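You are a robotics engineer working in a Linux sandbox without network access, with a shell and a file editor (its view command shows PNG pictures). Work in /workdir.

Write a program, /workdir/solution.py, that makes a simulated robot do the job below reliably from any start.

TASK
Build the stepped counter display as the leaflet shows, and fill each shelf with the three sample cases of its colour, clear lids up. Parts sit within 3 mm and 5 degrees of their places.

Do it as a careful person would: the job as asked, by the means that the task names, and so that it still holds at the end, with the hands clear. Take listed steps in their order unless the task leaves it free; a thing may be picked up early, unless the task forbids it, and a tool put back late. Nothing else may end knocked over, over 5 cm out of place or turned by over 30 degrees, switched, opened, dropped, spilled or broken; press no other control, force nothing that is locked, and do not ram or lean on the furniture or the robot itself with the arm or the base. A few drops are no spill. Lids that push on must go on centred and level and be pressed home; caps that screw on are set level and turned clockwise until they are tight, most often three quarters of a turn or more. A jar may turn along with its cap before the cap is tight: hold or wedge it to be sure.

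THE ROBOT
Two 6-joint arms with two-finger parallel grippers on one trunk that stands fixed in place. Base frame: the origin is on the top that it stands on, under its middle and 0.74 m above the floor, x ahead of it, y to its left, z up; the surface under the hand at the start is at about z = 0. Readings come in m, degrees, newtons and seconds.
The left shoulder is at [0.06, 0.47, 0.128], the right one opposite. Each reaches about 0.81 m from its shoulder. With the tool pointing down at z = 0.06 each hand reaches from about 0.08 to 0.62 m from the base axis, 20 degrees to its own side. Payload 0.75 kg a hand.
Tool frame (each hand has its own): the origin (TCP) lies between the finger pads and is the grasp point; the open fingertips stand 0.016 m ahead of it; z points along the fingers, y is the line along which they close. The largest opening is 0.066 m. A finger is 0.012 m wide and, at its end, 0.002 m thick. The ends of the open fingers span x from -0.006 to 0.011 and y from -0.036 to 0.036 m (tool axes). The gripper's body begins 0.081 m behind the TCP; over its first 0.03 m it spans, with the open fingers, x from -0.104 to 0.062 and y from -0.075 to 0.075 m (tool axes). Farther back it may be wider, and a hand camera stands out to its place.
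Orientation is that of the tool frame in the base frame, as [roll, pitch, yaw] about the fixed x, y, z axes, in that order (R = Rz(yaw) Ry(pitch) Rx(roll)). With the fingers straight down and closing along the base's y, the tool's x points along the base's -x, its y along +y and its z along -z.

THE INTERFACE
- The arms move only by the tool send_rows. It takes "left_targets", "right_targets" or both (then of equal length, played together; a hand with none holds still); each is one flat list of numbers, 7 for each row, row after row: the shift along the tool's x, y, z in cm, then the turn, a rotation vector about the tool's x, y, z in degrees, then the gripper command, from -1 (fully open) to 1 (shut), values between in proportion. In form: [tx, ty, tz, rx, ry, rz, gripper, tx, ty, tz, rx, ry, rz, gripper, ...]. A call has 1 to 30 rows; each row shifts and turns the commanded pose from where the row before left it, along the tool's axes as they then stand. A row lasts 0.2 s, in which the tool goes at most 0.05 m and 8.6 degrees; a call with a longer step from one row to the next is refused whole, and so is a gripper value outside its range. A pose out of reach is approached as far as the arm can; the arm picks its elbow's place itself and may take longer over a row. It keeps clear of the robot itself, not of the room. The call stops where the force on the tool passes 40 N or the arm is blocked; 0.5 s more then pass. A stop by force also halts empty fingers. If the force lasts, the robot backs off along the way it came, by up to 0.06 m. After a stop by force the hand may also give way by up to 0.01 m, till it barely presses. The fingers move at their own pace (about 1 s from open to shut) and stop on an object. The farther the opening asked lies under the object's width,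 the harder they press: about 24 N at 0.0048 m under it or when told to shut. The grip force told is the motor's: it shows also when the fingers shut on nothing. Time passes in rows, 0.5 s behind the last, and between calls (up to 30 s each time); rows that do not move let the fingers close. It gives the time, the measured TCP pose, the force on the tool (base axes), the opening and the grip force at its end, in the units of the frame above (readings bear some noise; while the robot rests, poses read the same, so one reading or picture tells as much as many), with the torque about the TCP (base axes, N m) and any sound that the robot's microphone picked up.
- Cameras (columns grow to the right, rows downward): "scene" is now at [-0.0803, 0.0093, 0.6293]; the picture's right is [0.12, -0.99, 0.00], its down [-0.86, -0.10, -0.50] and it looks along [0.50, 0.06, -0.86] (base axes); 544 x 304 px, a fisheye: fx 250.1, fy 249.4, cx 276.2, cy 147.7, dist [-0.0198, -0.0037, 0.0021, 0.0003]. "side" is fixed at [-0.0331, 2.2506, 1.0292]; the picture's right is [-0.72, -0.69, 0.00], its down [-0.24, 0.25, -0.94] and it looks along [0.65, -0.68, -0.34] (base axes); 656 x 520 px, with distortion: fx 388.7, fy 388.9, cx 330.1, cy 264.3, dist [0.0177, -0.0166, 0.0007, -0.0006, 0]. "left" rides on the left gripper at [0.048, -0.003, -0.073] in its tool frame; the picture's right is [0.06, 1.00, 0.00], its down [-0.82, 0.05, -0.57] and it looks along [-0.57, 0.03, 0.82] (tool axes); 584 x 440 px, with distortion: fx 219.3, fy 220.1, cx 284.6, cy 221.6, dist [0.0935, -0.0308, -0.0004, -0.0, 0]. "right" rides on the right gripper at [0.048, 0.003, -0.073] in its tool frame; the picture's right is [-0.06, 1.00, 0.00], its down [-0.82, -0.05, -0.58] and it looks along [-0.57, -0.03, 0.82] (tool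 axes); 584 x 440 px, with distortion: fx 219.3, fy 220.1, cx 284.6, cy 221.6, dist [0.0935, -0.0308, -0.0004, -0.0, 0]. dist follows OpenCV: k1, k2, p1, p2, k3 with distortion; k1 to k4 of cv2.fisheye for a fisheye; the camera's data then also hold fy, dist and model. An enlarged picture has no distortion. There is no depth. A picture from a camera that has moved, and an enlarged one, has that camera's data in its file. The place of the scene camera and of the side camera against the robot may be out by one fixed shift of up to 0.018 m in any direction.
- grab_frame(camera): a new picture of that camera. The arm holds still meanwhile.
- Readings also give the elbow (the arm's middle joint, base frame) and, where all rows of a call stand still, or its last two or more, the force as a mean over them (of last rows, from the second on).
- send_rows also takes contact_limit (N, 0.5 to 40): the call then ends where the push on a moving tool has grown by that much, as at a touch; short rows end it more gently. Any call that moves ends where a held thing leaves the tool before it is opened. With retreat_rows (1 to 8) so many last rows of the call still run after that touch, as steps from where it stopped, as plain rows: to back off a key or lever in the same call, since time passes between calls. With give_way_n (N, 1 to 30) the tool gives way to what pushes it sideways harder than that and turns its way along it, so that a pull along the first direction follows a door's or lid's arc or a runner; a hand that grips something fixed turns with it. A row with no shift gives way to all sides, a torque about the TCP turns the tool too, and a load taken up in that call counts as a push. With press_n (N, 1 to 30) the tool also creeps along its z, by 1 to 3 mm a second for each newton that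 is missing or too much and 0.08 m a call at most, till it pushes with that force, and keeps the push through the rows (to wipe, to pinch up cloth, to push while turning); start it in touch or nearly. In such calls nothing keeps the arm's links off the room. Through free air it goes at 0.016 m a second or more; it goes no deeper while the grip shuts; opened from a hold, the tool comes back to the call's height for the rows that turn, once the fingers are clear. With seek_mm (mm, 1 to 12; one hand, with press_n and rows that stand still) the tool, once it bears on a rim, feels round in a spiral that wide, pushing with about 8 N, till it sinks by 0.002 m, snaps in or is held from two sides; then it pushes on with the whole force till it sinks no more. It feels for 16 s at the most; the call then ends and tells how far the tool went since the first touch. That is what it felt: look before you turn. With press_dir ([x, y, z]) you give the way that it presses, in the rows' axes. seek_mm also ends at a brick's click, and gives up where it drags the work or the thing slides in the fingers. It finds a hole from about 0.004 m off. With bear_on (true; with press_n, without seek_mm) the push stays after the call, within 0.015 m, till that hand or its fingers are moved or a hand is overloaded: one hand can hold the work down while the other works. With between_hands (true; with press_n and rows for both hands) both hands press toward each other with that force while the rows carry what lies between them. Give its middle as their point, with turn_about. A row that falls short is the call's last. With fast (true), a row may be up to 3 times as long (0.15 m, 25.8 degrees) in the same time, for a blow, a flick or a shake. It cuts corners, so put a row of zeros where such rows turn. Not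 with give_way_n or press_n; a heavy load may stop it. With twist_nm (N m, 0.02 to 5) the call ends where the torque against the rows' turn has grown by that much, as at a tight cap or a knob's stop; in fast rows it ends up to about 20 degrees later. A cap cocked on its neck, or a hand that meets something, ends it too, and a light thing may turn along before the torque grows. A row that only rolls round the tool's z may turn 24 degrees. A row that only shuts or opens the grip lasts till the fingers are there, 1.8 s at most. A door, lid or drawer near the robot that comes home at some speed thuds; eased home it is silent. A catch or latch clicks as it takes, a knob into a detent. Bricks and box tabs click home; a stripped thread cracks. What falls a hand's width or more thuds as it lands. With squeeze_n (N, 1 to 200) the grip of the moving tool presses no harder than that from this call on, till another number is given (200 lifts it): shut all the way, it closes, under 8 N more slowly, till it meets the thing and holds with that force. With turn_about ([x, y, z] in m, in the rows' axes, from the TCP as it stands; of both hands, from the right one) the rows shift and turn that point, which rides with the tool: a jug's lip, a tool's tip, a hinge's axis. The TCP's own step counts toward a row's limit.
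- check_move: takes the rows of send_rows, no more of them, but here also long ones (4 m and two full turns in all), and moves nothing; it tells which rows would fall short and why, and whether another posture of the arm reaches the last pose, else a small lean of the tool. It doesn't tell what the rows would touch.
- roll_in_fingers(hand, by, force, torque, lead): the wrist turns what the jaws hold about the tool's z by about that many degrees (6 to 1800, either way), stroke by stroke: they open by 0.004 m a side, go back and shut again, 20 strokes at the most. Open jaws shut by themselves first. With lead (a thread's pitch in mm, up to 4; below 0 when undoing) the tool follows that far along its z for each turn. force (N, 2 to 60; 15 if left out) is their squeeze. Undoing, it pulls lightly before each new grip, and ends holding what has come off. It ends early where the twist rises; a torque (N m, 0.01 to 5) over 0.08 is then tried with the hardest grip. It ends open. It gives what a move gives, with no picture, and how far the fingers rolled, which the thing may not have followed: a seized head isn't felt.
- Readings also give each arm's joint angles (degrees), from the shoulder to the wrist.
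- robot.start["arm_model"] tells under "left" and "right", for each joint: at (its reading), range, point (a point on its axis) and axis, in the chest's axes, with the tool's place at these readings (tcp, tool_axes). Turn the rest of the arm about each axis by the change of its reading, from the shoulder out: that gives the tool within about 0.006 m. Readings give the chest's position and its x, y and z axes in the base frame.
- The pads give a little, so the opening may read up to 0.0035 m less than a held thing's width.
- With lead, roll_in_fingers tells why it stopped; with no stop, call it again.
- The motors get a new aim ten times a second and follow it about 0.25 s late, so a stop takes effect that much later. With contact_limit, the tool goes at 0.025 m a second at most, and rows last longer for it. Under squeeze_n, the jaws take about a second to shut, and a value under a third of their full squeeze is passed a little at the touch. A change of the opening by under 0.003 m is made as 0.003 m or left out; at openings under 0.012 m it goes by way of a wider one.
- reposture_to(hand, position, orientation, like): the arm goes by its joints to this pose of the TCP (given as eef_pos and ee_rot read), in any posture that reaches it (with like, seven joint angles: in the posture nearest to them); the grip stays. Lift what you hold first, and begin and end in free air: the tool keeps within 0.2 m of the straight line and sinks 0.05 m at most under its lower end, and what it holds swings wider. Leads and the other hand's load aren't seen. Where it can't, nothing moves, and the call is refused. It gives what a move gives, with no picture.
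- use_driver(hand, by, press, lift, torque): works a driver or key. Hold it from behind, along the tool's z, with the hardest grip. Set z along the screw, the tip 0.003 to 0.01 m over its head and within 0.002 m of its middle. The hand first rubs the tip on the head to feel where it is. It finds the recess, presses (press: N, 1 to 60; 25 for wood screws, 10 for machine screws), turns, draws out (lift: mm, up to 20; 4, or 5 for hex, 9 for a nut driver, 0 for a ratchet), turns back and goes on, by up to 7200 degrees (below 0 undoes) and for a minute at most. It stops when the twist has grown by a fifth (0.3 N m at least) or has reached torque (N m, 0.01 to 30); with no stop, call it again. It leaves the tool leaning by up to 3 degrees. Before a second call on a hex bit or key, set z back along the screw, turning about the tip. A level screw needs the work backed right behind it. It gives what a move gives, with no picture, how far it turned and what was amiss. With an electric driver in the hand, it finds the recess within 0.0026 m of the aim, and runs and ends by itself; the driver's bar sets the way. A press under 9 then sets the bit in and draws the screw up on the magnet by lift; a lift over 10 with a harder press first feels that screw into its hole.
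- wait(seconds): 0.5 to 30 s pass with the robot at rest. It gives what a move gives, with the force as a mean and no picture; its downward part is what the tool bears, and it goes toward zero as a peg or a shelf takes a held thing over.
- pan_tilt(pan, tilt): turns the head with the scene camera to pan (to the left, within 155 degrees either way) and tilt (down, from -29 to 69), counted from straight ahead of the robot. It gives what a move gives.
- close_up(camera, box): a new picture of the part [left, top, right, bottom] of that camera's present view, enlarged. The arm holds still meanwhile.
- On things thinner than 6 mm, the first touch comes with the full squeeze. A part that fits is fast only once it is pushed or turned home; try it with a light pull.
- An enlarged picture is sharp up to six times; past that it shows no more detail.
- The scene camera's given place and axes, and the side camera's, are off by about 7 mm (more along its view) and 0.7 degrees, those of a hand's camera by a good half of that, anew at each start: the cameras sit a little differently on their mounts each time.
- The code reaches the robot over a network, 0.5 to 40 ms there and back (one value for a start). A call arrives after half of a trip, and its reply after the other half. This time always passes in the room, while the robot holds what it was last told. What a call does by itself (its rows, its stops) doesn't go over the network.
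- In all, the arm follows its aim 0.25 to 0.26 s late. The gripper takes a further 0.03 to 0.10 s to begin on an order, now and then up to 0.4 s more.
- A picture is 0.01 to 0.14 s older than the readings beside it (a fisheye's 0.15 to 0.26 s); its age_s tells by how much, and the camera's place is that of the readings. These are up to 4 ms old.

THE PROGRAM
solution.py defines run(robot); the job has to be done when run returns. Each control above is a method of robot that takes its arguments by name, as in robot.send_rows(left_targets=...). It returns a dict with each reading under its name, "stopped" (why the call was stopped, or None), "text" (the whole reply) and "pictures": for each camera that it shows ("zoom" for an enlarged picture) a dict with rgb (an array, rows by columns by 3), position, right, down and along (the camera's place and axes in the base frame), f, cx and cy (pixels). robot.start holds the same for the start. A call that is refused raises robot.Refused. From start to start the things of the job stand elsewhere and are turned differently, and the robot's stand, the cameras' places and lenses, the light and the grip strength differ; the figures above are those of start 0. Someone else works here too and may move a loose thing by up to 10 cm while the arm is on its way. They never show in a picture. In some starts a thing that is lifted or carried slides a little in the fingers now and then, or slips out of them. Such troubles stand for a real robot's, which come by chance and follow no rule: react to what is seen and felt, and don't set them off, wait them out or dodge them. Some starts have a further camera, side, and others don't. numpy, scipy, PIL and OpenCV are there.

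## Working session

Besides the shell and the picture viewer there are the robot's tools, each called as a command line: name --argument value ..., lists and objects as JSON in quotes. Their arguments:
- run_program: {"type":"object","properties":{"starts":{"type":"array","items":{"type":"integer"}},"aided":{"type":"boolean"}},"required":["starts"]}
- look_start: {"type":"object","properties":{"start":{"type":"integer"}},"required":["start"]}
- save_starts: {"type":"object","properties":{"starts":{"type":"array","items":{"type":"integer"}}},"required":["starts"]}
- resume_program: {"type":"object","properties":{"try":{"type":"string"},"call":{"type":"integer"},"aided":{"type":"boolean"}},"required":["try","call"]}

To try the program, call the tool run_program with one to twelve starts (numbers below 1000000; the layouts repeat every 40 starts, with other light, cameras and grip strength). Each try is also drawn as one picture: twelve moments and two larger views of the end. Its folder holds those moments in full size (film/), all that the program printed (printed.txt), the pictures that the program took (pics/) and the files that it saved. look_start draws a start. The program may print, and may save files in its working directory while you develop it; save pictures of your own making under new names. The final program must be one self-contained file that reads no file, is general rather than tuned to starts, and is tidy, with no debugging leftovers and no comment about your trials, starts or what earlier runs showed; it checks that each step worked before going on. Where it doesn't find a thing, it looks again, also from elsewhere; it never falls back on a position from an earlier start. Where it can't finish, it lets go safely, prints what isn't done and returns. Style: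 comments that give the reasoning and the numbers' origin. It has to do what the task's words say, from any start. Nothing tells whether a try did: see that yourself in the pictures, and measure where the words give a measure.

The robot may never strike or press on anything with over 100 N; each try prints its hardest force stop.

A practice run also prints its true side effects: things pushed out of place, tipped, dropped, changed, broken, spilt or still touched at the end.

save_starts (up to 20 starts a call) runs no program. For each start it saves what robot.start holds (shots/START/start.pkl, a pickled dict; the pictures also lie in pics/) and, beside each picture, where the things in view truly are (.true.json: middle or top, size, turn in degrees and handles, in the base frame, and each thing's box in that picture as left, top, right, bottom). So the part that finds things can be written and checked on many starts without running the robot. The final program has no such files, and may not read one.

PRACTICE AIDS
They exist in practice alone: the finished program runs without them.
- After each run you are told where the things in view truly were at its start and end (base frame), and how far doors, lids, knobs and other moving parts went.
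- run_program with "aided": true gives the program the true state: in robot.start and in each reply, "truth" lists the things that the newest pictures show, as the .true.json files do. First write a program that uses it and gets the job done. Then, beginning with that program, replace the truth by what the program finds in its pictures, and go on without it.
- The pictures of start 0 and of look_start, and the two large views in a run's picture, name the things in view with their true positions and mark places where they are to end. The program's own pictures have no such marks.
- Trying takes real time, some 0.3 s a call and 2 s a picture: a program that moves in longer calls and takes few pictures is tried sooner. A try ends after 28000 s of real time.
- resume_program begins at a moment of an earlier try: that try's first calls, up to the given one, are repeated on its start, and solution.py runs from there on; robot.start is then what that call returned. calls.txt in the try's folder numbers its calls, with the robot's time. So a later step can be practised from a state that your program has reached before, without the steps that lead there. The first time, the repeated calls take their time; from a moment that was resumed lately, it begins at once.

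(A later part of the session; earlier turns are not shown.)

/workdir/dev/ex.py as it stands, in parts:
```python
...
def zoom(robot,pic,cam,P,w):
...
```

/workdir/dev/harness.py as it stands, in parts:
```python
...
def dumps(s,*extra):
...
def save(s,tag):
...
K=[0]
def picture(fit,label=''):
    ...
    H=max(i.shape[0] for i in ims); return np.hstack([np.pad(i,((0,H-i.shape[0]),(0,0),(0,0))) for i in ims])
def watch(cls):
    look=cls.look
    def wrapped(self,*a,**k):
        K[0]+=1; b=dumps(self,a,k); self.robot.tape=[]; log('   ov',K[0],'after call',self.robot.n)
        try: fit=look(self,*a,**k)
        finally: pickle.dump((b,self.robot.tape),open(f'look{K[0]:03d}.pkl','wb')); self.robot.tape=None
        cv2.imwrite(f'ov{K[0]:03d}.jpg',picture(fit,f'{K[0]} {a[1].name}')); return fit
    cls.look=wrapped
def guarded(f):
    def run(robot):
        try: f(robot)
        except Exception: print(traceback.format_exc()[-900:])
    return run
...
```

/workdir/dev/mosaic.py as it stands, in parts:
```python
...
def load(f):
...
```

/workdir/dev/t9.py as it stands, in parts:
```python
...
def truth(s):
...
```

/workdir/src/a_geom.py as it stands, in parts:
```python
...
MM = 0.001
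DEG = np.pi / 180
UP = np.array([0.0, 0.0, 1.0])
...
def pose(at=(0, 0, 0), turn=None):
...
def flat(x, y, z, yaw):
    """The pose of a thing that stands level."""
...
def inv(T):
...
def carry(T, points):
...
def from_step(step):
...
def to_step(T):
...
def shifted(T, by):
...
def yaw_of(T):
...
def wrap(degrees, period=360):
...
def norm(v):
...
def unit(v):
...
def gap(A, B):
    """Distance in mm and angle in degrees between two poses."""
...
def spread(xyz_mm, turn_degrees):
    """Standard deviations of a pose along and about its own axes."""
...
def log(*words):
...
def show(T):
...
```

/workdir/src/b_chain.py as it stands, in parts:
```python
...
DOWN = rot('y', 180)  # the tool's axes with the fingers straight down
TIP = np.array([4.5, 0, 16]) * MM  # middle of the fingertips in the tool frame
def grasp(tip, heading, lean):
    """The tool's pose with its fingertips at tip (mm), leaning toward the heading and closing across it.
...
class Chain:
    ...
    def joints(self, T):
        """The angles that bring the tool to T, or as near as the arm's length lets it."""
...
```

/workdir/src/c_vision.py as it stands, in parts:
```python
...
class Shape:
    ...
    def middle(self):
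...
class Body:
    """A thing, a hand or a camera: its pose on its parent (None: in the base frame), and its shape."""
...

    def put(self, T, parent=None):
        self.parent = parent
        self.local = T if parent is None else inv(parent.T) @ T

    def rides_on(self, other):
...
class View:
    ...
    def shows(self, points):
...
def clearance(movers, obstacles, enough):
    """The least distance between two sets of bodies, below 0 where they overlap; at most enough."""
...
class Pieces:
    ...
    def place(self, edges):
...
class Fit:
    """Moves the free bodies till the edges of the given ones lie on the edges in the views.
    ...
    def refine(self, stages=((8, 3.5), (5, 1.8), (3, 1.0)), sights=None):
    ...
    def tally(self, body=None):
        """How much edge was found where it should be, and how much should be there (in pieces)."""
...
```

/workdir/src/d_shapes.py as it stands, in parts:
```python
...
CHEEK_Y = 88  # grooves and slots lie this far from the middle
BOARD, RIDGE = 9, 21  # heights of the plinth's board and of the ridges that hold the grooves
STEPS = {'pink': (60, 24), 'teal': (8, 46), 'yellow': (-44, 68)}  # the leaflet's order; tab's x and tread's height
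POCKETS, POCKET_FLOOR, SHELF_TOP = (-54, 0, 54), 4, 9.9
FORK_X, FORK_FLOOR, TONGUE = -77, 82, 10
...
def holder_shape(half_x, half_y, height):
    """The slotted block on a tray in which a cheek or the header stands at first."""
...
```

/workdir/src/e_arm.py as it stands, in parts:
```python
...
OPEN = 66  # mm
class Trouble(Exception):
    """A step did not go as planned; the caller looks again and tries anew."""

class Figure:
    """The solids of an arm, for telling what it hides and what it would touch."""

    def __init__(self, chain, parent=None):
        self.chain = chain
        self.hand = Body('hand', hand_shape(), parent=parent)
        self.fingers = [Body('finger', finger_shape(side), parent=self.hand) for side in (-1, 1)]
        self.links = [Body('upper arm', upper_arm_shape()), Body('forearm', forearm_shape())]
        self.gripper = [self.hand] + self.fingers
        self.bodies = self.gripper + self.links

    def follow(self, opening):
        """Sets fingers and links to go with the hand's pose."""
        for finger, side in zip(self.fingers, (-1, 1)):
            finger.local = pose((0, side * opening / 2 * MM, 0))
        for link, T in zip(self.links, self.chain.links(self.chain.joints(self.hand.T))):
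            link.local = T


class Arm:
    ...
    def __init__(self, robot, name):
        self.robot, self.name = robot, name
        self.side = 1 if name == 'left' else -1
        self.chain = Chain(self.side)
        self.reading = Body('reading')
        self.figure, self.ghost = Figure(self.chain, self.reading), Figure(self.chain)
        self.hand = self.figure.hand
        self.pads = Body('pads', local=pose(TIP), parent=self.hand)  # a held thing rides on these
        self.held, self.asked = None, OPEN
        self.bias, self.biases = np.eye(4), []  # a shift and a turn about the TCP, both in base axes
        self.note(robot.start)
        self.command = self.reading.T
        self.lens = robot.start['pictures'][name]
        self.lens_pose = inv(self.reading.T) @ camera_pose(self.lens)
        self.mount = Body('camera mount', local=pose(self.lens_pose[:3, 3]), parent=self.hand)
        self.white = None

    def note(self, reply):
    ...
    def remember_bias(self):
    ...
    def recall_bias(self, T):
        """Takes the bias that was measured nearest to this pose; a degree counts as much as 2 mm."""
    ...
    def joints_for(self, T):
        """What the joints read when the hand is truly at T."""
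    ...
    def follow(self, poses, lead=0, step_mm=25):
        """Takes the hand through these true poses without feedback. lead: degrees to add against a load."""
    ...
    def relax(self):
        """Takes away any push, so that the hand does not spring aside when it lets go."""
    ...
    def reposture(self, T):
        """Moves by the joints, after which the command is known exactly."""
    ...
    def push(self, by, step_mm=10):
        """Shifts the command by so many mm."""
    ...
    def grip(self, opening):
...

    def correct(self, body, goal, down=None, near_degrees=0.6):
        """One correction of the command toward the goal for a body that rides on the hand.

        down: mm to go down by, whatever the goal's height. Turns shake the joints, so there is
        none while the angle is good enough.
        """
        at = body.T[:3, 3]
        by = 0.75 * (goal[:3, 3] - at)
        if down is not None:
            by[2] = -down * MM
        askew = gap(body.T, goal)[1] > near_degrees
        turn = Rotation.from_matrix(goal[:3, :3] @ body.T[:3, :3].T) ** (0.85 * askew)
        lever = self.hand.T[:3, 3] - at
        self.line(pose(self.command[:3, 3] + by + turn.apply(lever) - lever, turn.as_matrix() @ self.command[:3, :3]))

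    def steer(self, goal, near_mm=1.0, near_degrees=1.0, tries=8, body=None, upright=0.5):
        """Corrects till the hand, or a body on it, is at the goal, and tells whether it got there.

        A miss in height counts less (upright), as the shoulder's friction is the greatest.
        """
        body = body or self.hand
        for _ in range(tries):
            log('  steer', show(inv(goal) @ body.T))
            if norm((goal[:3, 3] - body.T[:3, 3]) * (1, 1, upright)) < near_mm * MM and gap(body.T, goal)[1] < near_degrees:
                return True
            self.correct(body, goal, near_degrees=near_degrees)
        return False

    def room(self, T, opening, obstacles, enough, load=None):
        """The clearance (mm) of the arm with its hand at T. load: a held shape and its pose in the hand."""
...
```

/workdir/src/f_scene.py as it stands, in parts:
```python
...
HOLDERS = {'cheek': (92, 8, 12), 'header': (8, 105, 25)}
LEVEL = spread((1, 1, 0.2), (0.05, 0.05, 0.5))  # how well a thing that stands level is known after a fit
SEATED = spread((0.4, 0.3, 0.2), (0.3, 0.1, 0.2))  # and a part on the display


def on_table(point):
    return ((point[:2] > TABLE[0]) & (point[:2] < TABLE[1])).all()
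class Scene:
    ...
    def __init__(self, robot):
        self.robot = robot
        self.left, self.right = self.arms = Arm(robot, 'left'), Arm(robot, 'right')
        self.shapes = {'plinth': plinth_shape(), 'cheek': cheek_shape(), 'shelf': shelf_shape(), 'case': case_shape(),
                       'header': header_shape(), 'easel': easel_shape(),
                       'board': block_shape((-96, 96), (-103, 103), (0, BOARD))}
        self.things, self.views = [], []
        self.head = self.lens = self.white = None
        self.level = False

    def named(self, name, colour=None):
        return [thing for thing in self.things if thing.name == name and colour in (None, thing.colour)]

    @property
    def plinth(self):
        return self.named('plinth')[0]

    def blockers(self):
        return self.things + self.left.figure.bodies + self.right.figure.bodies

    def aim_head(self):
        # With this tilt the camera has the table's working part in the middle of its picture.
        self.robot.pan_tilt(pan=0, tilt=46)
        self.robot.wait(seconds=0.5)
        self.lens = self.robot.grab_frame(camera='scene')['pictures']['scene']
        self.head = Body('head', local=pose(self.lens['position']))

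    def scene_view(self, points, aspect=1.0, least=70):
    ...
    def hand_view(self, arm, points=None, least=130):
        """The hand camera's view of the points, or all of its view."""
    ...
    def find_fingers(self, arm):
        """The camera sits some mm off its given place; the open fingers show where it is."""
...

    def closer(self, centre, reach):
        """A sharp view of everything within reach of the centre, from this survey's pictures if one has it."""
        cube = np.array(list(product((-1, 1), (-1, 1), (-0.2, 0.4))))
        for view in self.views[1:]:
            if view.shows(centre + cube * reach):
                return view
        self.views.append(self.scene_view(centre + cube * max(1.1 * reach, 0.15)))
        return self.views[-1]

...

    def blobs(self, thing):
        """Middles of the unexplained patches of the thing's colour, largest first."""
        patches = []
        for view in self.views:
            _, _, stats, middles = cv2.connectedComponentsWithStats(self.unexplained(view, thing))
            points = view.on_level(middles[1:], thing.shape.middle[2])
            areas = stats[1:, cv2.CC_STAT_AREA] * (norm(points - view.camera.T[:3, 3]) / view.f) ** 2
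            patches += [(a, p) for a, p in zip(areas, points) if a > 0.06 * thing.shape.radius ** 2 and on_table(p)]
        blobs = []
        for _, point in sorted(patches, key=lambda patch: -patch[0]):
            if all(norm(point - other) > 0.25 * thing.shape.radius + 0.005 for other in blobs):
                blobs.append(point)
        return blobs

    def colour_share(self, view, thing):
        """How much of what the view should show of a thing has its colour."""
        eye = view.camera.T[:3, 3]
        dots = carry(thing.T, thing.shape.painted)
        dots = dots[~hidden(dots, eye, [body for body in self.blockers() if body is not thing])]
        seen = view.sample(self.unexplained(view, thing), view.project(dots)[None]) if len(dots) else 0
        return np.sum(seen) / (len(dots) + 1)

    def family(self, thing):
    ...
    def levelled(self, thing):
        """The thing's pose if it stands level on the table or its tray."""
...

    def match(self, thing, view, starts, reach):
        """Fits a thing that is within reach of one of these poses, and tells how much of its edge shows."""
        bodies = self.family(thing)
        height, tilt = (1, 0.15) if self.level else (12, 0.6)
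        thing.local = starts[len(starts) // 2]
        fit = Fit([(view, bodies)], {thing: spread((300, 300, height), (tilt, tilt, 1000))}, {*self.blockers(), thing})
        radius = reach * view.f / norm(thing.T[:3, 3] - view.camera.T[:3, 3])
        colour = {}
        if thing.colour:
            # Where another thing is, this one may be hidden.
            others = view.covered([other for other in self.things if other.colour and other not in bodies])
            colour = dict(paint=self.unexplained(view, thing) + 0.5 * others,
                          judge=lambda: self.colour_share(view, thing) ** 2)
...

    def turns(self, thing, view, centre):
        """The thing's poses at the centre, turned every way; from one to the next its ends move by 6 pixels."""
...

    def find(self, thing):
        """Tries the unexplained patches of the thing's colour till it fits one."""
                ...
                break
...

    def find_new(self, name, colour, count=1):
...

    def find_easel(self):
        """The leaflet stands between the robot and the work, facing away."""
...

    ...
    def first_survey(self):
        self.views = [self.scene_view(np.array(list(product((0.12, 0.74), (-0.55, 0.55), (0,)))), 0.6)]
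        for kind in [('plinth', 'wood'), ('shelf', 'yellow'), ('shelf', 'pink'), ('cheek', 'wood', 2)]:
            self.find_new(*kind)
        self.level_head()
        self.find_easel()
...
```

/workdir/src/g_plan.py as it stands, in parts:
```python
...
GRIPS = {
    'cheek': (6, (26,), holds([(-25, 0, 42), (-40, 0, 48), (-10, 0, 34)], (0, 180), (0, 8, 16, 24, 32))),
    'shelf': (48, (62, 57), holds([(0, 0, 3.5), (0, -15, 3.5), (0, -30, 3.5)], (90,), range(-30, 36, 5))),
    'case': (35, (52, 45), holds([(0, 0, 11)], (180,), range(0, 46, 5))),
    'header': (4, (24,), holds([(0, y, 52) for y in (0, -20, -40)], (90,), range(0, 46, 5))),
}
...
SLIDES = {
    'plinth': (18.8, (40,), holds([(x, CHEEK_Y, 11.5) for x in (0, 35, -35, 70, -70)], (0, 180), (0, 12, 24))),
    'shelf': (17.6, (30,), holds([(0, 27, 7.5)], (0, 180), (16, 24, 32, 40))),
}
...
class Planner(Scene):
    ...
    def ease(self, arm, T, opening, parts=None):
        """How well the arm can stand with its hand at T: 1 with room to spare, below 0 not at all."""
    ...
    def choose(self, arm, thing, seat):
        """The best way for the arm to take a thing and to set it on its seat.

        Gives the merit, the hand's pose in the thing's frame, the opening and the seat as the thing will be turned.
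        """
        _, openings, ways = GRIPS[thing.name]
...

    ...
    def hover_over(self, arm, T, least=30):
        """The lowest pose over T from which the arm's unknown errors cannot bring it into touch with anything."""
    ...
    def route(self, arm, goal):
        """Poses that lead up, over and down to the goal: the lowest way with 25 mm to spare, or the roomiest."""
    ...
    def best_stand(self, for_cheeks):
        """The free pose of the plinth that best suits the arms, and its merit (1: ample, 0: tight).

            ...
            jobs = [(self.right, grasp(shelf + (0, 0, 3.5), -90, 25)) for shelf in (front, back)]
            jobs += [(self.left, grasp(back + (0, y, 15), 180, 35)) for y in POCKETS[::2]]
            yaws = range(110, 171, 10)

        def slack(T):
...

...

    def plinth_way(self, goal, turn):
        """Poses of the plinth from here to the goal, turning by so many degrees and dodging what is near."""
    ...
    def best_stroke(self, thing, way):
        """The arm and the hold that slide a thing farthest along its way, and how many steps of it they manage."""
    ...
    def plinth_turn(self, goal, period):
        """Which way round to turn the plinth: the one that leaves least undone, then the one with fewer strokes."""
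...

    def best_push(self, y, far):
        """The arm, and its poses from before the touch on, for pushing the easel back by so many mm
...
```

```bash
cd /workdir; python3 - <<'E'
s=open('src/g_plan.py').read()
a=s.index('    def best_push')
s=s[:a]+'''    def best_push(self, easel, far):
        """The arm, and its poses before and after, that push the easel back by so many mm with shut fingers.

        They touch the board low down, lest it tip, and at its middle, lest it turn.
        """
        best = (0, None, None, None)
        for arm, z, heading, lean in product(self.arms, (25, 50), (0, 180), range(-30, 31, 10)):
            # The board leans back by 30 degrees, and a fingertip reaches 6 mm from its middle.
            touch = grasp((6 - z * np.tan(30 * DEG), 0, z), heading, lean)
            before, after = (easel.T @ shifted(touch, (ahead * MM, 0, 0)) for ahead in (18, -far))
            merit = min(self.ease(arm, before, 0), arm.chain.slack(arm.chain.joints(after)) / 18) * (1 - z / 200)
            if merit > best[0] and arm.room(after, 0, self.parts(), 5) >= 5:
                best = merit, arm, before, after
        return best[1:]
'''
s=s.replace("""        Gives the merit, the hand's pose in the thing's frame, the opening and the seat as the thing will be turned.
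""","""        Gives the merit, the hand's pose in the thing's frame, the opening, and the seat as the thing will be turned.
""")
open('src/g_plan.py','w').write(s)
E
cat > src/h_work.py <<'E'
from g_plan import *


# ------------------------------------------------------------------ looking with the hands, taking and moving

DEPTHS = {'cheek': RIDGE - BOARD, 'shelf': 10, 'case': 6, 'header': 20 + TONGUE}  # mm from first touch to home


class Worker(Planner):
    def parking(self, arm):
        """Beside the work, out of the scene camera's way."""
        return pose((0.33, 0.5 if arm is self.left else -0.42, 0.27), DOWN)

    def wake(self):
        for arm in self.arms:
            arm.reposture(shifted(arm.reading.T, UP * max(0.01, 0.24 - arm.reading.T[2, 3])))
            arm.follow([self.parking(arm)])
        self.aim_head()
        for arm in self.arms:
            # Where the fingers do not stand out, the hand turns to have another background.
            for turn in (0, -30 * arm.side, 30 * arm.side, -60 * arm.side):
                arm.follow([self.parking(arm) @ flat(0, 0, 0, turn)])
                quality = self.find_fingers(arm)
                log('fingers', round(quality, 2), show(arm.mount.local @ pose(-arm.lens_pose[:3, 3])))
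                if quality > 0.6:
                    break

    def travel(self, arm, goal):
        other = self.left if arm is self.right else self.right
        for mover, T in ((other, self.parking(other)), (arm, goal)):
            if mover is arm or gap(mover.hand.T, T)[0] > 40:
                way = self.route(mover, T)
                mover.recall_bias(T)
                mover.follow(way, step_mm=30)

    def park(self):
        for arm in sorted(self.arms, key=lambda arm: -gap(arm.hand.T, self.parking(arm))[0]):
            if gap(arm.hand.T, self.parking(arm))[0] > 40:
                self.travel(arm, self.parking(arm))

    def look(self, arm, target, first=False, site=None):
        """Measures the hand, and what it holds, against the target and the things round it.

        first: the hand has come a long way, so its bias is known only roughly. site: points to enlarge. On
        the display the scene camera enlarges them too: it sees them from the side, which the hand's cannot.
        """
        arm.note(self.robot.wait(seconds=0.5))
        blockers = [body for body in self.blockers() if body is not arm.hand]
        held = [arm.held] if arm.held else []
        around = [thing for thing in self.things if thing.colour and not thing.rides_on(arm.hand)
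                  and norm(thing.T[:3, 3] - target.T[:3, 3]) < 0.13 + target.shape.radius]
        own, others, found = [self.hand_view(arm)], [], []
        if site is not None:
            if target.rides_on(self.plinth):
                others.append(self.scene_view(site, least=90))
                around = [thing for thing in around if thing.rides_on(self.plinth)]
            own.append(self.hand_view(arm, site))
        free = {thing: self.settle(thing) for thing in around}
        free[arm.hand] = spread(7, 2.5) if first else spread(2, 0.8)
        unsure = [thing for thing in around if thing.askew]
        sure = [thing for thing in around if not thing.askew]

        def hunt(node, doubt, *sights):
            fit = Fit([(view, bodies) for views, bodies in sights for view in views], {node: doubt}, blockers).hunt()
            found.append(fit.results[:3])
            return fit.refine().quality()

        def fit_all():
            return Fit([(view, around + held) for view in own + others], free, blockers).refine()

        if others:
            hunt(self.plinth, spread((4, 4, 0.2), (0.05, 0.05, 1.5)), (others, sure))
        if held:
            # A held thing can slide along the pads and turn between them, but no more.
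            arm.pads.local = from_step(to_step(arm.pads.local) * (1, 0, 1, 0, 1, 0))
            free[arm.pads] = spread((3, 0.25, 3), (0.4, 4, 0.4))
            tries = []
            for wide in (1, 2, 4):
                tries.append((hunt(arm.pads, free[arm.pads] * (wide, 1, wide, 1, wide, 1), (own, held)), arm.pads.local))
                arm.pads.local = max(tries, key=lambda attempt: attempt[0])[1]
                if tries[-1][0] > CLEAR[arm.held.name] + 0.1:
                    break
        hunt(arm.hand, free[arm.hand], (own[:1], sure), (others, held))
        for thing in unsure:
            hunt(thing, free[thing], (own + others, [thing]))
        fit = fit_all()
        if fit.quality(target) < CLEAR[target.name] + 0.05 and target.parent is None:
            hunt(target, spread((8, 8, 0.2), (0.05, 0.05, 6)), (own + others, self.family(target)))
            fit = fit_all()
        log(f'look {arm.name} {target.name} q{fit.quality(target):.2f} all{fit.quality():.2f}', found,
            f'held{fit.quality(arm.held):.2f}' if arm.held else '', 'hand', show(arm.hand.local),
            show(arm.pads.local @ pose(-TIP)) if arm.held else '')
        self.last_fit = fit
        for thing in [target] + held:
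            if fit.quality(thing) < CLEAR[thing.name]:
                raise Lost(thing)
        arm.remember_bias()
        return fit

    def come_to(self, arm, thing, hold, opening):
        """Brings the open fingers round a thing."""
        def look(first):
            small = thing.name == 'case' or thing.askew
            self.look(arm, thing, first, carry(thing.T, 1.5 * thing.shape.corners) if small else None)

        arm.asked = opening
        self.travel(arm, self.hover_over(arm, thing.T @ hold))
        look(True)
        above = carry(thing.T, thing.shape.corners)[:, 2].max() - carry(thing.T @ hold, TIP)[2]
        arm.steer(shifted(thing.T @ hold, UP * (min(above, 0.012) + 0.012)), 1.5, 1.0)
        look(False)
        arm.steer(shifted(thing.T @ hold, UP * 0.008), 1.0, 1.5, 3)
        arm.steer(thing.T @ hold, 1.0, 2.5, 3)
        log('at', thing.name, show(inv(thing.T @ hold) @ arm.hand.T))

    def take(self, arm, thing, hold, opening, width):
        self.come_to(arm, thing, hold, opening)
        if gap(arm.hand.T, thing.T @ hold)[0] > 5:
            raise Trouble(f'the fingers do not get round the {thing.name}')
        arm.grip(0)
        log('opening', arm.opening)
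        if not arm.feels(width):
            arm.grip(opening)
            raise Trouble(f'the fingers missed the {thing.name}')

    def slide(self, thing, way):
        """Slides a thing along its way as far as one hold allows. Tells by how many degrees it turned."""
        arm, hold, count = self.best_stroke(thing, way)
        if not count:
            raise Trouble(f'no hand can slide the {thing.name}')
        log('stroke', arm.name, show(hold), count, len(way) - 1)
        width, (opening,), _ = SLIDES[thing.name]
        self.take(arm, thing, hold, opening, width)
        lead = np.zeros(6)
        try:
            for first in range(1, count + 1, 2):
                hands = [T @ hold for T in way[first:count + 1][:2]]
                arm.follow(hands, lead, step_mm=8)
                # The soft joints trail under the friction; the next move leads by as much.
                lead = (lead + 0.7 * (arm.joints_for(hands[-1]) - arm.chain.joints(arm.reading.T))).clip(-4, 4)
                log('  drag', show(inv(hands[-1]) @ arm.hand.T), lead.round(1), arm.opening)
        finally:
            arm.relax()
            thing.local = arm.hand.T @ inv(hold)
            thing.local = self.levelled(thing)
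            arm.grip(opening)
            arm.shift((0, 0, 30))
        self.park()
        self.views = []
        if not self.refind(thing, 0.02):
            raise Lost(thing)

    def fetch(self, arm, thing, hold, opening):
        self.take(arm, thing, hold, opening, GRIPS[thing.name][0])
        # The pads have centred the thing and set it square to them; along them it stays as it stood.
        seen = to_step(inv(thing.T @ hold) @ arm.hand.T) * (1, 0, 1, 0, 1, 0)
        arm.origin, arm.pads.local = (thing.T, thing.parent), pose(TIP)
        thing.put(arm.hand.T @ inv(hold @ from_step(seen)), arm.pads)
        arm.held = thing
        arm.shift((0, 0, 35), step_mm=6)
        log('lifted', arm.opening, show(thing.T))

    def lower(self, arm, aim):
        """Lets the held part down toward the aim till it is there or rests on something. Tells how high it is."""
        part, stalled = arm.held, 0
        height = (part.T[2, 3] - aim[2, 3]) / MM
        track = []
        # The shoulder sticks and slips, so the hand may stand still for 4 mm of command; 7 mm push with 3 N.
        while stalled < 7 and height > 0.8:
            miss = (aim[:3, 3] - part.T[:3, 3]) * (1, 1, 0) / MM
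            arm.push(0.7 * unit(miss) * max(norm(miss) - 0.3, 0) * (stalled < 4) - 2 * UP)
            sunk = height - (part.T[2, 3] - aim[2, 3]) / MM
            stalled, height = max(0, stalled + 1.8 - sunk), height - sunk
            track.append(show(inv(aim) @ part.T)[:3])
        log('  lower', *track[-7:])
        return height

    def insert(self, arm, base, seat):
        """Sets the held part on its seat, given in the frame of the base."""
        part, depth = arm.held, DEPTHS[arm.held.name]

        def aim(height=0):
            return shifted(base.T @ seat, UP * height * MM)

        def look(first=False):
            self.look(arm, base, first, np.r_[carry(aim(), part.shape.corners), carry(part.T, part.shape.corners)])
            log('  seen', show(inv(aim()) @ part.T))
            if self.ease(arm, aim() @ inv(part.T) @ arm.hand.T, GRIPS[part.name][0], []) < -0.3:
                raise BadHold(f'the {part.name} has turned too far in the fingers')

        self.travel(arm, self.hover_over(arm, aim() @ inv(part.T) @ arm.hand.T))
        look(True)
        for _ in range(8):
            arm.steer(aim(depth + 9), 1.5, 0.5, 4, body=part)
            look()
            arm.steer(aim(depth + 6), 0.5, 0.6, 4, body=part, upright=0.15)
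            height = self.lower(arm, aim())
            look()
            if (carry(part.T, part.shape.corners) - carry(aim(), part.shape.corners))[:, 2].max() < min(depth - 3, 7) * MM:
                return
            arm.shift((0, 0, depth + 12 - height), 6)
        raise BadHold(f'the {part.name} does not go in')

    def let_go(self, arm, T, base):
        """Leaves the held part, which should come to rest at T, on the base (None: on the table or a tray)."""
        part = arm.held
        arm.relax()
        arm.grip(GRIPS[part.name][1][-1])
        part.put(T, base)
        part.seat = arm.held = None
        arm.shift((0, 0, 25))

    def put_back(self, arm):
        """Sets the held part down where it was taken."""
        part, (T, base) = arm.held, arm.origin
        hand = T @ inv(part.T) @ arm.hand.T
        self.travel(arm, self.hover_over(arm, hand))
        arm.steer(shifted(T, UP * 0.03), 0.7, 0.7, body=part)
        self.lower(arm, T)
        self.let_go(arm, T, base)

    def inspect(self, arm, part, base, seat, first=False):
        """Looks closely at a part on the display; if it sits on its seat, that is noted."""
        self.look(arm, part, first, carry(part.T, part.shape.corners))
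        seat = min((seat @ turn for turn in part.shape.alike), key=lambda T: gap(base.T @ T, part.T)[1])
        shift, turn = gap(base.T @ seat @ pose(part.shape.middle), part.T @ pose(part.shape.middle))
        log('PLACED', part.name, part.colour, show(inv(base.T @ seat) @ part.T), round(shift, 1), round(turn, 1))
        # A part is either in its recess, within a millimetre, or on its rim; so this leaves room for measuring.
        if shift < 2.3 and turn < 3.5:
            part.parent, part.seat, part.local = base, seat, seat
        return part.seat is not None
E
cat > src/i_build.py <<'E'
from h_work import *


# ------------------------------------------------------------------ the job

class Builder(Worker):
    def __init__(self, robot):
        super().__init__(robot)
        self.easel_start, self.stand = None, None
        self.carrying = None  # the base and the seat for the part that a hand holds

    def places(self):
        """The places that are still empty, in the leaflet's order: kind of part, what it sits on, and where."""
        wanted = [('cheek', 'wood', self.plinth, (0, y, BOARD)) for y in (-CHEEK_Y, CHEEK_Y)]
        wanted += [('shelf', colour, self.plinth, (x, 0, BOARD + tread)) for colour, (x, tread) in STEPS.items()]
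        for colour in STEPS:
            shelf = next(iter(self.named('shelf', colour)), None)
            wanted += [('case', colour, shelf, (0, y, POCKET_FLOOR)) for y in POCKETS]
        wanted += [('header', 'blue', self.plinth, (FORK_X, 0, BOARD + FORK_FLOOR - TONGUE))]
        return [(name, colour, base, pose(np.array(at) * MM)) for name, colour, base, at in wanted
                if not any(part.parent is base and part.seat is not None and norm(part.seat[:3, 3] / MM - at) < 1
                           for part in self.named(name, colour))]

    def make_room(self):
        """Where the leaflet leaves the arms too little room, it is pushed back by 35 mm, well within 5 cm."""
        for easel in self.named('easel'):
            if self.easel_start is None:
                if min(self.best_stand(for_cheeks)[0] for for_cheeks in (True, False)) > 0.1:
                    return
                self.easel_start = easel.T
            for _ in range(3):
                left = 35 - gap(self.easel_start, easel.T)[0]
                log('easel', show(inv(self.easel_start) @ easel.T))
                if left < 7:
                    return
                arm, before, after = self.best_push(easel, min(left, 22))
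                if arm is None:
                    return
                arm.asked = 0
                self.travel(arm, self.hover_over(arm, before, 60))
                self.look(arm, self.plinth, True)
                arm.steer(shifted(before, UP * 0.02), 2, 2)
                arm.steer(before, 2, 2, 3)
                arm.follow([after], step_mm=4)
                arm.steer(after, 2, 3, 3)
                log('pushed', show(inv(after) @ arm.hand.T))
                arm.follow([before, shifted(before, UP * 0.04)], step_mm=10)
                easel.local = shifted(easel.T, -easel.T[:3, 0] * min(left, 22) * MM)
                self.park()
                self.views = []
                if not self.refind(easel, 0.025):
                    raise Lost(easel)

    def stand_plinth(self, for_cheeks):
        """Slides and turns the plinth to where both arms can work on it."""
        plinth = self.plinth
        merit, goal = self.best_stand(for_cheeks)
        bare = len(self.family(plinth)) == 1
        turn = self.plinth_turn(goal, 180 if bare else 360)
        log('stand', round(merit, 2), show(goal), turn)
        for _ in range(6):
            if abs(turn) < 6 and norm(goal[:3, 3] - plinth.T[:3, 3]) < 0.009:
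                break
            way = self.plinth_way(goal, turn)
            if not self.best_stroke(plinth, way)[2]:
                break
            self.slide(plinth, way)
            rest = turn - wrap(yaw_of(plinth.T) - yaw_of(way[0]) - turn / 2) - turn / 2
            turn = rest + wrap(yaw_of(goal) - yaw_of(plinth.T) - rest, 180 if bare else 360)
            log('  now', show(plinth.T), turn)
        if bare:
            plinth.local = min((plinth.T @ half for half in plinth.shape.alike), key=lambda T: gap(T, goal)[1])
        self.stand = for_cheeks

    def pull_near(self, shelf):
        """Slides a shelf sideways toward the robot, as far as there is room for it and 72 mm at most."""
        toward = -shelf.T[:3, 0] * np.sign(shelf.T[0, 0])
        others = [thing for thing in self.parts(shelf) if thing.name != 'tray']
        way = [shelf.T]
        while len(way) < 7:
            ghost = Body('shelf', shelf.shape, shifted(way[-1], toward * 0.012))
            if clearance([ghost], others, 0.02) < 0.018:
                break
            way.append(ghost.T)
        self.slide(shelf, way)

    def pick(self, name, colour, seat):
        """Of the loose parts of this kind and the two arms, the pair that does best: arm, part and way."""
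        parts = [part for part in self.named(name, colour) if part.seat is None]
        if not parts:
            self.search(name, colour)
            parts = [part for part in self.named(name, colour) if part.seat is None]
        # What lies askew on the display is in the way of the others.
        parts = [part for part in parts if part.askew] or parts
        options = []
        for part in parts:
            for arm in sorted(self.arms, key=lambda arm: norm(arm.chain.shoulder - part.T[:3, 3])):
                options.append((arm, part, self.choose(arm, part, seat)))
                if options[-1][2][0] > 0.15:
                    break
        return max(options, key=lambda option: option[2][0])

    def fill(self, name, colour, base, seat):
        """Does one step toward filling this place."""
        arm = next((arm for arm in self.arms if arm.held), None)
        if arm is None:
            arm, part, (merit, hold, opening, T) = self.pick(name, colour, base.T @ seat)
            log('FILL', name, colour, show(seat)[:3], arm.name, round(merit, 2), show(part.T), hold is not None and show(hold))
            if name == 'shelf' and merit < 0.15 and norm(self.right.chain.shoulder - part.T[:3, 3]) > 0.55 and not part.askew:
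                return self.pull_near(part)
            if not merit:
                self.stand = None
                raise Trouble(f'no hand can bring the {colour} {name} to its place')
            if part.askew:
                arm.asked = opening
                self.travel(arm, self.hover_over(arm, part.T @ hold))
                if self.inspect(arm, part, base, seat, True):
                    return
            self.carrying = base, inv(base.T) @ T
            self.fetch(arm, part, hold, opening)
        part, (base, seat) = arm.held, self.carrying
        self.insert(arm, base, seat)
        self.let_go(arm, base.T @ seat, base)
        self.inspect(arm, part, base, seat)

    def search(self, name, colour):
        """Looks for a missing part with the scene camera, then with the hands' cameras from above."""
        count = len(self.named(name, colour)) + 1
        self.park()
        self.survey()
        lookouts = [(self.left, 0.33, 0.3), (self.left, 0.5, 0.33), (self.left, 0.47, 0.05),
                    (self.right, 0.47, -0.1), (self.right, 0.33, -0.33), (self.right, 0.5, -0.35)]
        for arm, x, y in lookouts:
            if len(self.named(name, colour)) >= count:
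                return
            hands = [grasp((x / MM, y / MM, z), heading, 0) for z in (140, 190, 240) for heading in range(0, 360, 30)]
            hands = [T for T in hands if self.ease(arm, T, arm.asked) > 0.4 and arm.room(T, arm.asked, self.parts(), 30) >= 30]
            if hands:
                # The camera looks past the fingers, so it should stand on their side that faces the table's middle.
                self.travel(arm, min(hands, key=lambda T: T[2, 3] + 0.1 * T[:3, 0] @ unit(T[:3, 3] - (0.47, 0, 0))))
                arm.note(self.robot.wait(seconds=0.5))
                self.views = [self.hand_view(arm)]
                self.find_new(name, colour, count, self.views[0])
        if len(self.named(name, colour)) < count:
            raise Trouble(f'the {colour} {name} is nowhere to be seen')

    def step(self):
        """Does the next piece of the job; tells whether there was one."""
        if not self.places():
            self.park()
            self.survey()
        if not self.places():
            return False
        name, colour, base, seat = self.places()[0]
        if name in ('cheek', 'shelf') and self.stand != (name == 'cheek') and not any(arm.held for arm in self.arms):
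            self.park()
            self.survey()
            self.make_room()
            self.stand_plinth(name == 'cheek')
        else:
            self.fill(name, colour, base, seat)
        return True

    def recover(self, trouble):
        """Gets the hands clear, with what they still hold well, and looks at everything anew."""
        for arm in self.arms:
            arm.note(self.robot.wait(seconds=0.5))
            part = arm.held
            if part and not arm.feels(GRIPS[part.name][0]):
                self.forget(part)
                arm.held = None
            elif part and (isinstance(trouble, BadHold) or isinstance(trouble, Lost) and trouble.thing is part):
                self.put_back(arm)
            if gap(arm.hand.T, self.parking(arm))[0] > 40:
                arm.shift((0, 0, 40))
        self.park()
        if isinstance(trouble, Lost) and trouble.thing.askew:
            self.forget(trouble.thing)
        self.survey()

    def build(self):
        self.wake()
        self.first_survey()
        trouble, troubles, fewest = None, 0, len(self.places())
        while troubles < 8:
            self.checkpoint()
            try:
                if trouble:
                    self.recover(trouble)
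                    trouble = None
                if not self.step():
                    return
            except Trouble as new:
                log('TROUBLE', new)
                print('Trying again:', new)
                trouble, troubles = new, troubles + 1
            if len(self.places()) < fewest:
                troubles, fewest = 0, len(self.places())
        raise trouble

    def checkpoint(self):
        pass
E
python3 - <<'E'
s=open('/workdir/src/e_arm.py').read()
s=s.replace('''class Figure:''','''class Lost(Trouble):
    def __init__(self, thing):
        super().__init__(f'the {thing.name} is not where it was')
        self.thing = thing


class BadHold(Trouble):
    """The held part has to be set down and taken anew."""


class Figure:''')
s=s.replace("""        self.held, self.asked = None, OPEN
""","""        self.held, self.origin, self.asked = None, None, OPEN  # origin: where the held thing was taken, and off what
""")
s=s.replace('''    def correct(self, body, goal, down=None, near_degrees=0.6):
        """One correction of the command toward the goal for a body that rides on the hand.

        down: mm to go down by, whatever the goal's height. Turns shake the joints, so there is
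        none while the angle is good enough.
        """
        at = body.T[:3, 3]
        by = 0.75 * (goal[:3, 3] - at)
        if down is not None:
            by[2] = -down * MM
''','''    def feels(self, width):
        """Whether the shut fingers hold something that wide; their pads give by a millimetre or more."""
        return max(width - 4.5, width / 3) < self.opening < width + 2.5

    def correct(self, body, goal, near_degrees):
        """One correction of the command toward the goal for a body that rides on the hand.

        Turns shake the joints, so there is none while the angle is good enough.
        """
        at = body.T[:3, 3]
        by = 0.75 * (goal[:3, 3] - at)
''').replace("self.correct(body, goal, near_degrees=near_degrees)","self.correct(body, goal, near_degrees)")
open('/workdir/src/e_arm.py','w').write(s)
s=open('/workdir/src/c_vision.py').read()
s=s.replace('''    def put(self, T, parent=None):''','''    @property
    def askew(self):
        """Whether it is a part that lies on the display but not on its seat, or is not yet known to."""
        return bool(self.colour) and self.parent is not None and bool(self.parent.colour) and self.seat is None

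    def put(self, T, parent=None):''')
open('/workdir/src/c_vision.py','w').write(s)
s=open('/workdir/src/d_shapes.py').read()
s=s.replace("POCKETS, POCKET_FLOOR, SHELF_TOP = (-54, 0, 54), 4, 9.9","POCKETS, POCKET_FLOOR, SHELF_TOP = (54, -54, 0), 4, 9.9  # the middle one is filled last")
open('/workdir/src/d_shapes.py','w').write(s)
s=open('/workdir/src/g_plan.py').read()
s=s.replace("POCKETS[::2]","POCKETS[:2]")
open('/workdir/src/g_plan.py','w').write(s)
E
cd dev; python3 t12.py 3 | grep -v case; python3 - <<'E'
from fake import *
from f_scene import *
th=pickle.load(open('v/things3.pkl','rb'))
for t in th: print(t.name,t.colour,(t.T[:3,3]/MM).round(),round(yaw_of(t.T)))
print([(x['centre'],x['yaw']) for x in truth(3)['sample case']])
E
```

```text
3 [0.9, 0.69] 16 11 21 err [  0.   -14.77  -0.24] [4.6  1.61 0.58] 1 easel [8. 0.]
plinth wood [510. -57.   0.] 176
shelf yellow [ 610. -351.    4.] 7
shelf pink [ 537. -359.    4.] 6
holder None [531. 170.   4.] -1
cheek wood [531. 170.   4.] -1
holder None [530. 122.   4.] -1
cheek wood [530. 122.   4.] -1
easel None [304. -86.  -1.] 7
tray None [532. 241.   1.] -1
holder None [ 404. -375.    2.] 6
header blue [ 404. -375.    2.] 6
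shelf teal [ 463. -367.    4.] 6
tray None [ 512. -362.    1.] 7
case pink [459. 341.   4.] -13
case pink [524. 302.   4.] 48
case pink [607. 217.   4.] -9
case teal [590. 329.   4.] 86
case teal [457. 222.   4.] 2
case teal [532. 219.   4.] 7
case yellow [459. 282.   4.] 97
case yellow [609. 278.   4.] 85
case yellow [364. 221.   0.] -9
[([0.521, 0.317, 0.013], -127.0), ([0.605, 0.235, 0.013], 83.0), ([0.455, 0.355, 0.013], 83.0), ([0.586, 0.345, 0.013], 88.0), ([0.455, 0.235, 0.013], 93.0), ([0.53, 0.235, 0.013], 98.0), ([0.455, 0.295, 0.013], 98.0), ([0.361, 0.233, 0.009], 82.0), ([0.605, 0.295, 0.013], 88.0)]
```

View /workdir/dev/v/t.png

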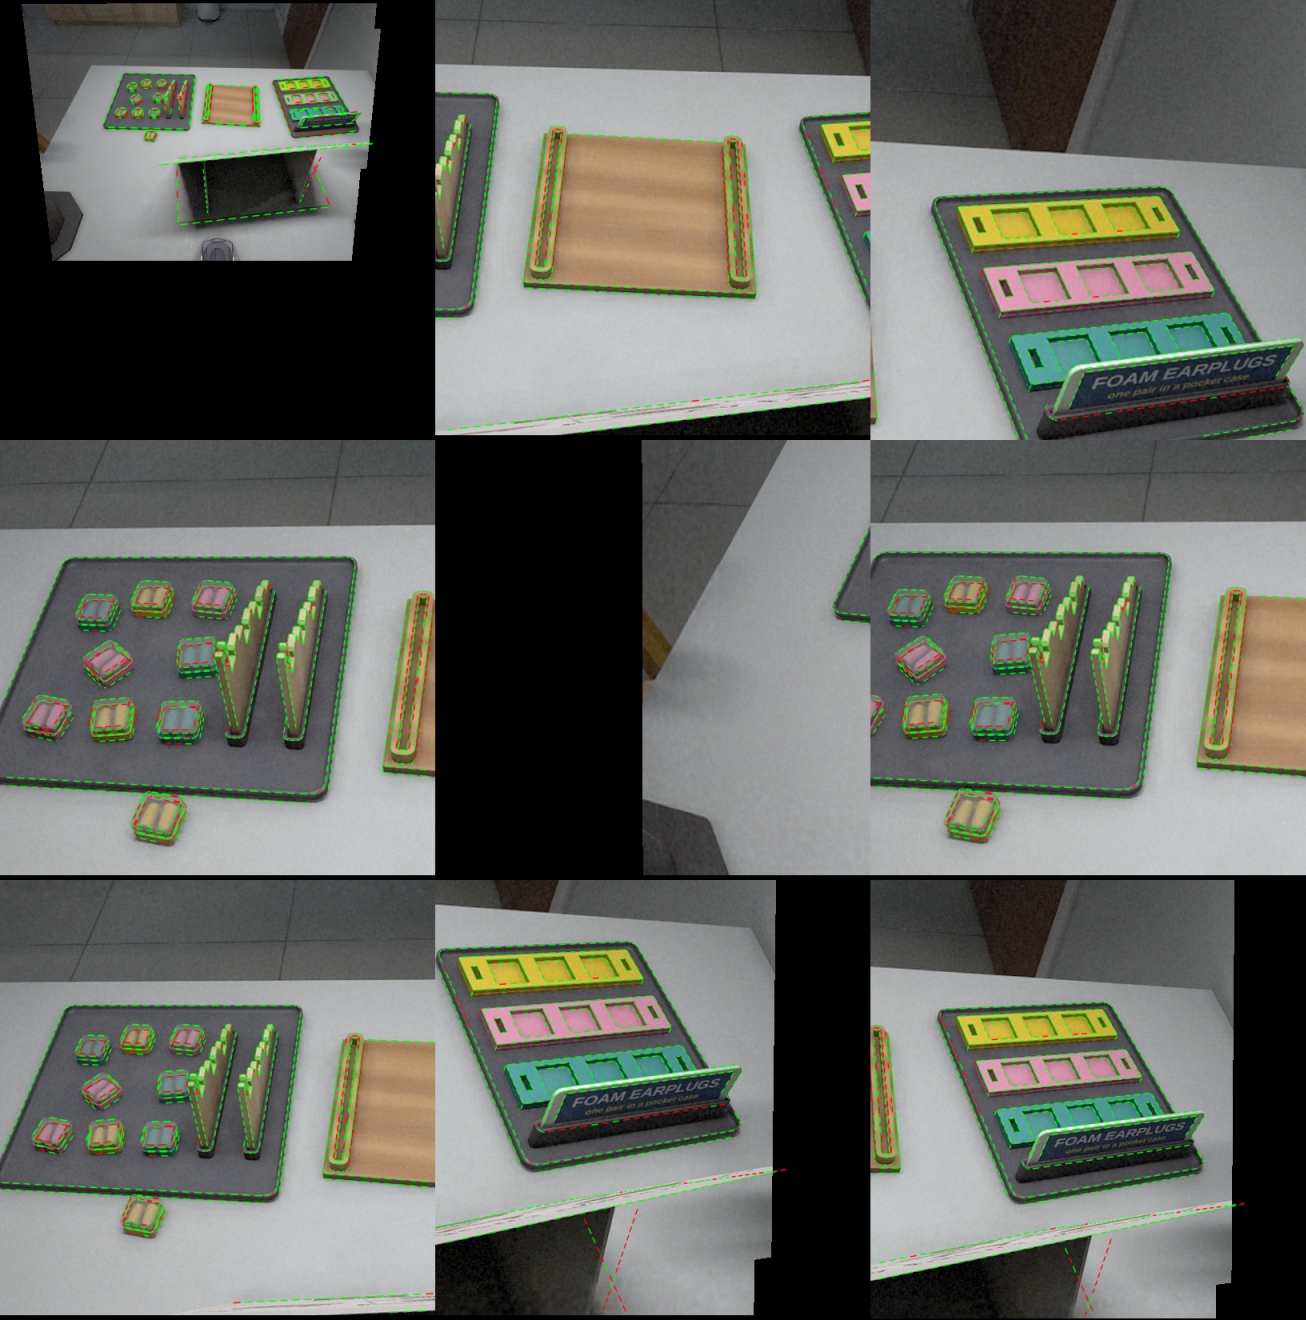

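```bash
cd /workdir; python3 - <<'E'
s=open('src/f_scene.py').read()
s=s.replace('''SEATED = spread((0.4, 0.3, 0.2), (0.3, 0.1, 0.2))  # and a part on the display
''','''SEATED = spread((0.4, 0.3, 0.2), (0.3, 0.1, 0.2))  # and a part on the display
# The share of a thing's edges that has to show where it is believed to be; about half of what a good view gives.
CLEAR = {'plinth': 0.38, 'cheek': 0.42, 'shelf': 0.5, 'case': 0.36, 'header': 0.45, 'tray': 0.4, 'easel': 0.25}
''')
s=s.replace('''    def match(self, thing, view, starts, reach):''','''    def settle(self, thing):
        """Sets right what is certain about a thing's pose, so that small errors cannot add up; gives the rest's spread."""
        if thing.askew:
            return spread(2.5, 4)
        thing.local = self.levelled(thing) if thing.parent is None else thing.seat
        return LEVEL if thing.parent is None else SEATED

    def forget(self, thing):
        self.things = [other for other in self.things if not other.rides_on(thing)]

    def match(self, thing, view, starts, reach):''')
a=s.index('    def blobs('); b=s.index('    def colour_share')
s=s[:a]+s[a:b].replace("def blobs(self, thing):","def blobs(self, thing):")+s[b:]
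a=s.index('    def find(self'); b=s.index('    def find_easel')
s=s[:a]+'''    def find(self, thing, given=None):
        """Tries the unexplained patches of the thing's colour till it fits one. given: the only view to use."""
        shape, best = thing.shape, (0, thing.T)
        blobs = self.blobs(thing)[:5]
        # The near part of a thing may be hidden; then its middle lies nearer than that of its patch.
        for blob in blobs[:1] + [blob - (0.25 * shape.radius, 0, 0) for blob in blobs[:1]] + blobs[1:]:
            view = given or self.closer(blob, shape.radius + 0.01)
            quality = self.match(thing, view, self.turns(thing, view, blob), 0.015 + 0.35 * shape.radius)
            share = self.colour_share(view, thing)
            log(f'find {thing.name} {thing.colour} {(thing.T[:3, 3] / MM).round(1)} {yaw_of(thing.T):.0f} q{quality:.2f} c{share:.2f}')
            if share > 0.4 and quality > best[0] and on_table(thing.T[:3, 3]):
                best = quality, thing.T
            if best[0] > CLEAR[thing.name] + 0.12:
                break
        thing.local = best[1]
        return best[0] > CLEAR[thing.name]

    def find_new(self, name, colour, count=1, given=None):
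        while len(self.named(name, colour)) < count:
            thing = Body(name, self.shapes[name], colour=colour)
            if name in HOLDERS and not self.named('tray')[1:]:
                self.things.append(Body('holder', holder_shape(*HOLDERS[name]), parent=thing))
            if not self.find(thing, given):
                return self.forget(thing)
            self.things.append(thing)

    def refind(self, thing, reach):
        """Fits a thing, with all that is on it, within reach of where it was; tells whether it is there."""
        before = thing.local
        view = self.closer(thing.T[:3, 3], thing.shape.radius + reach) if thing.name != 'easel' else self.wide_view()
        turn = min(reach / thing.shape.radius / DEG, 30)
        starts = [before @ flat(0, 0, 0, yaw) for yaw in np.linspace(-turn, turn, 2 * int(turn / 3) + 3)]
        quality = self.match(thing, view, starts, reach)
        share = self.colour_share(view, thing) if thing.colour else 1
        there = quality > CLEAR[thing.name] and share > 0.3
        log(f'refind {thing.name} {thing.colour} q{quality:.2f} c{share:.2f}', show(inv(before) @ thing.local), '' if there else 'GONE')
        thing.local = self.levelled(thing) if there else before
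        return there

    def check_display(self):
        """Doubts those of the display's uppermost parts that the scene camera does not see on their seats."""
        parts = self.family(self.plinth)[:-1]
        if parts:
            view = self.scene_view(np.concatenate([carry(part.T, part.shape.corners) for part in parts]))
            for part in parts:
                self.settle(part)
            fit = Fit([(view, parts + [self.plinth])], {self.plinth: LEVEL, **{part: SEATED for part in parts}},
                      self.blockers()).refine()
            log('display', [(part.name[:2], round(float(fit.quality(part)), 2)) for part in parts])
            for part in parts:
                bears = any(other.parent is part or (part.name == 'cheek' and other.name == 'shelf') for other in parts)
                if not bears and fit.quality(part) < CLEAR[part.name] and fit.tally(part)[1] > 10 and part not in self.doubted:
                    self.doubted.append(part)
                    part.seat = None

    def survey(self):
        """Makes sure that each thing is where it was, and finds anew those that are not."""
        self.views = []
        self.wide_view()
        missing = []
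        for thing in [thing for thing in self.things if thing.parent is None]:
            if not self.refind(thing, 0.008):
                missing.append(thing)
        for thing in missing:
            if thing.name in GRIPPED:
                self.forget(thing)
        for thing in missing:
            if thing.name not in GRIPPED and not self.refind(thing, 0.11) and thing is self.plinth:
                before = thing.local
                if not self.find(thing):
                    thing.local = before
                    raise Lost(thing)
        self.check_display()
        for kind in KINDS:
            self.find_new(*kind)

'''+s[b:]
s=s.replace('''    def closer(self, centre, reach):
        """A sharp view of everything within reach of the centre, from this survey's pictures if one has it."""
        cube = np.array(list(product((-1, 1), (-1, 1), (-0.2, 0.4))))
        for view in self.views[1:]:
            if view.shows(centre + cube * reach):
                return view
''','''    def wide_view(self):
        self.views.append(self.scene_view(np.array(list(product((0.12, 0.74), (-0.55, 0.55), (0,)))), 0.6))
        return self.views[-1]

    def closer(self, centre, reach):
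        """A sharp view of everything within reach of the centre, from this survey's pictures if one has it."""
        cube = np.array(list(product((-1, 1), (-1, 1), (-0.2, 0.4))))
        for view in self.views:
            if view.f > 550 and view.shows(centre + cube * reach):
                return view
''')
s=s.replace("""        self.views = [self.scene_view(np.array(list(product((0.12, 0.74), (-0.55, 0.55), (0,)))), 0.6)]
        for kind in [('plinth', 'wood'), ('shelf', 'yellow'), ('shelf', 'pink'), ('cheek', 'wood', 2)]:
            self.find_new(*kind)
""","""        self.wide_view()
        for kind in [('plinth', 'wood')] + KINDS[:3]:
            self.find_new(*kind)
""").replace("""        for colour in STEPS:
            self.find_new('case', colour, 3)""","""        for kind in KINDS:
            self.find_new(*kind)""")
s=s.replace("LEVEL = spread(","""# The parts, those first that hide others or stand free: name, colour and how many.
KINDS = [('shelf', 'yellow', 1), ('shelf', 'pink', 1), ('cheek', 'wood', 2), ('header', 'blue', 1), ('shelf', 'teal', 1),
         *(('case', colour, 3) for colour in STEPS)]
GRIPPED = {name for name, _, _ in KINDS}
LEVEL = spread(""",1)
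s=s.replace("self.things, self.views = [], []","self.things, self.views, self.doubted = [], [], []")
open('src/f_scene.py','w').write(s)

s=open('dev/harness.py').read()
a=s.index('def watch'); b=s.index('def guarded')
s=s[:a]+'''def watch(cls):
    look=cls.look
    def wrapped(self,*a,**k):
        K[0]+=1; self.last_fit=None; b=dumps(self,a,k); self.robot.tape=[]; log('   ov',K[0],'after call',self.robot.n)
        try: return look(self,*a,**k)
        finally:
            pickle.dump((b,self.robot.tape),open(f'look{K[0]:03d}.pkl','wb')); self.robot.tape=None
            if self.last_fit: cv2.imwrite(f'ov{K[0]:03d}.jpg',picture(self.last_fit,f'{K[0]} {a[1].name}')); self.last_fit=None
    cls.look=wrapped
    def checkpoint(self): self.count=getattr(self,'count',0)+1; save(self,str(self.count))
    cls.checkpoint=checkpoint
'''+s[b:]
open('dev/harness.py','w').write(s)
E
cd dev; python3 - <<'E'
from fake import *
print({k:[x['centre'] for x in v] for k,v in truth(3).items() if k!='sample case'})
import json
for k in (5,6): print(k, json.load(open(glob.glob(f'/workdir/runs/009_start3/pics/{k:03d}_*.json')[0]))['f'])
E
grep -h '"f"' -r ../runs/024_start1/pics/*zoom.json | head -0; python3 - <<'E'
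import json,glob
print([round(json.load(open(f))['f']) for f in sorted(glob.glob('/workdir/runs/024_start1/pics/*zoom.json'))])
E
```

```text
{'display plinth': [[0.513, -0.043, 0.011]], 'stepped cheek': [[0.53, 0.137, 0.055], [0.53, 0.185, 0.055]], 'display shelf': [[0.546, -0.344, 0.009], [0.473, -0.353, 0.009], [0.619, -0.334, 0.009]], 'header sign': [[0.411, -0.362, 0.042]]}
5 250.1
6 882.0
[376, 372, 268, 1088, 1204, 1049, 893, 938, 845, 325]
```

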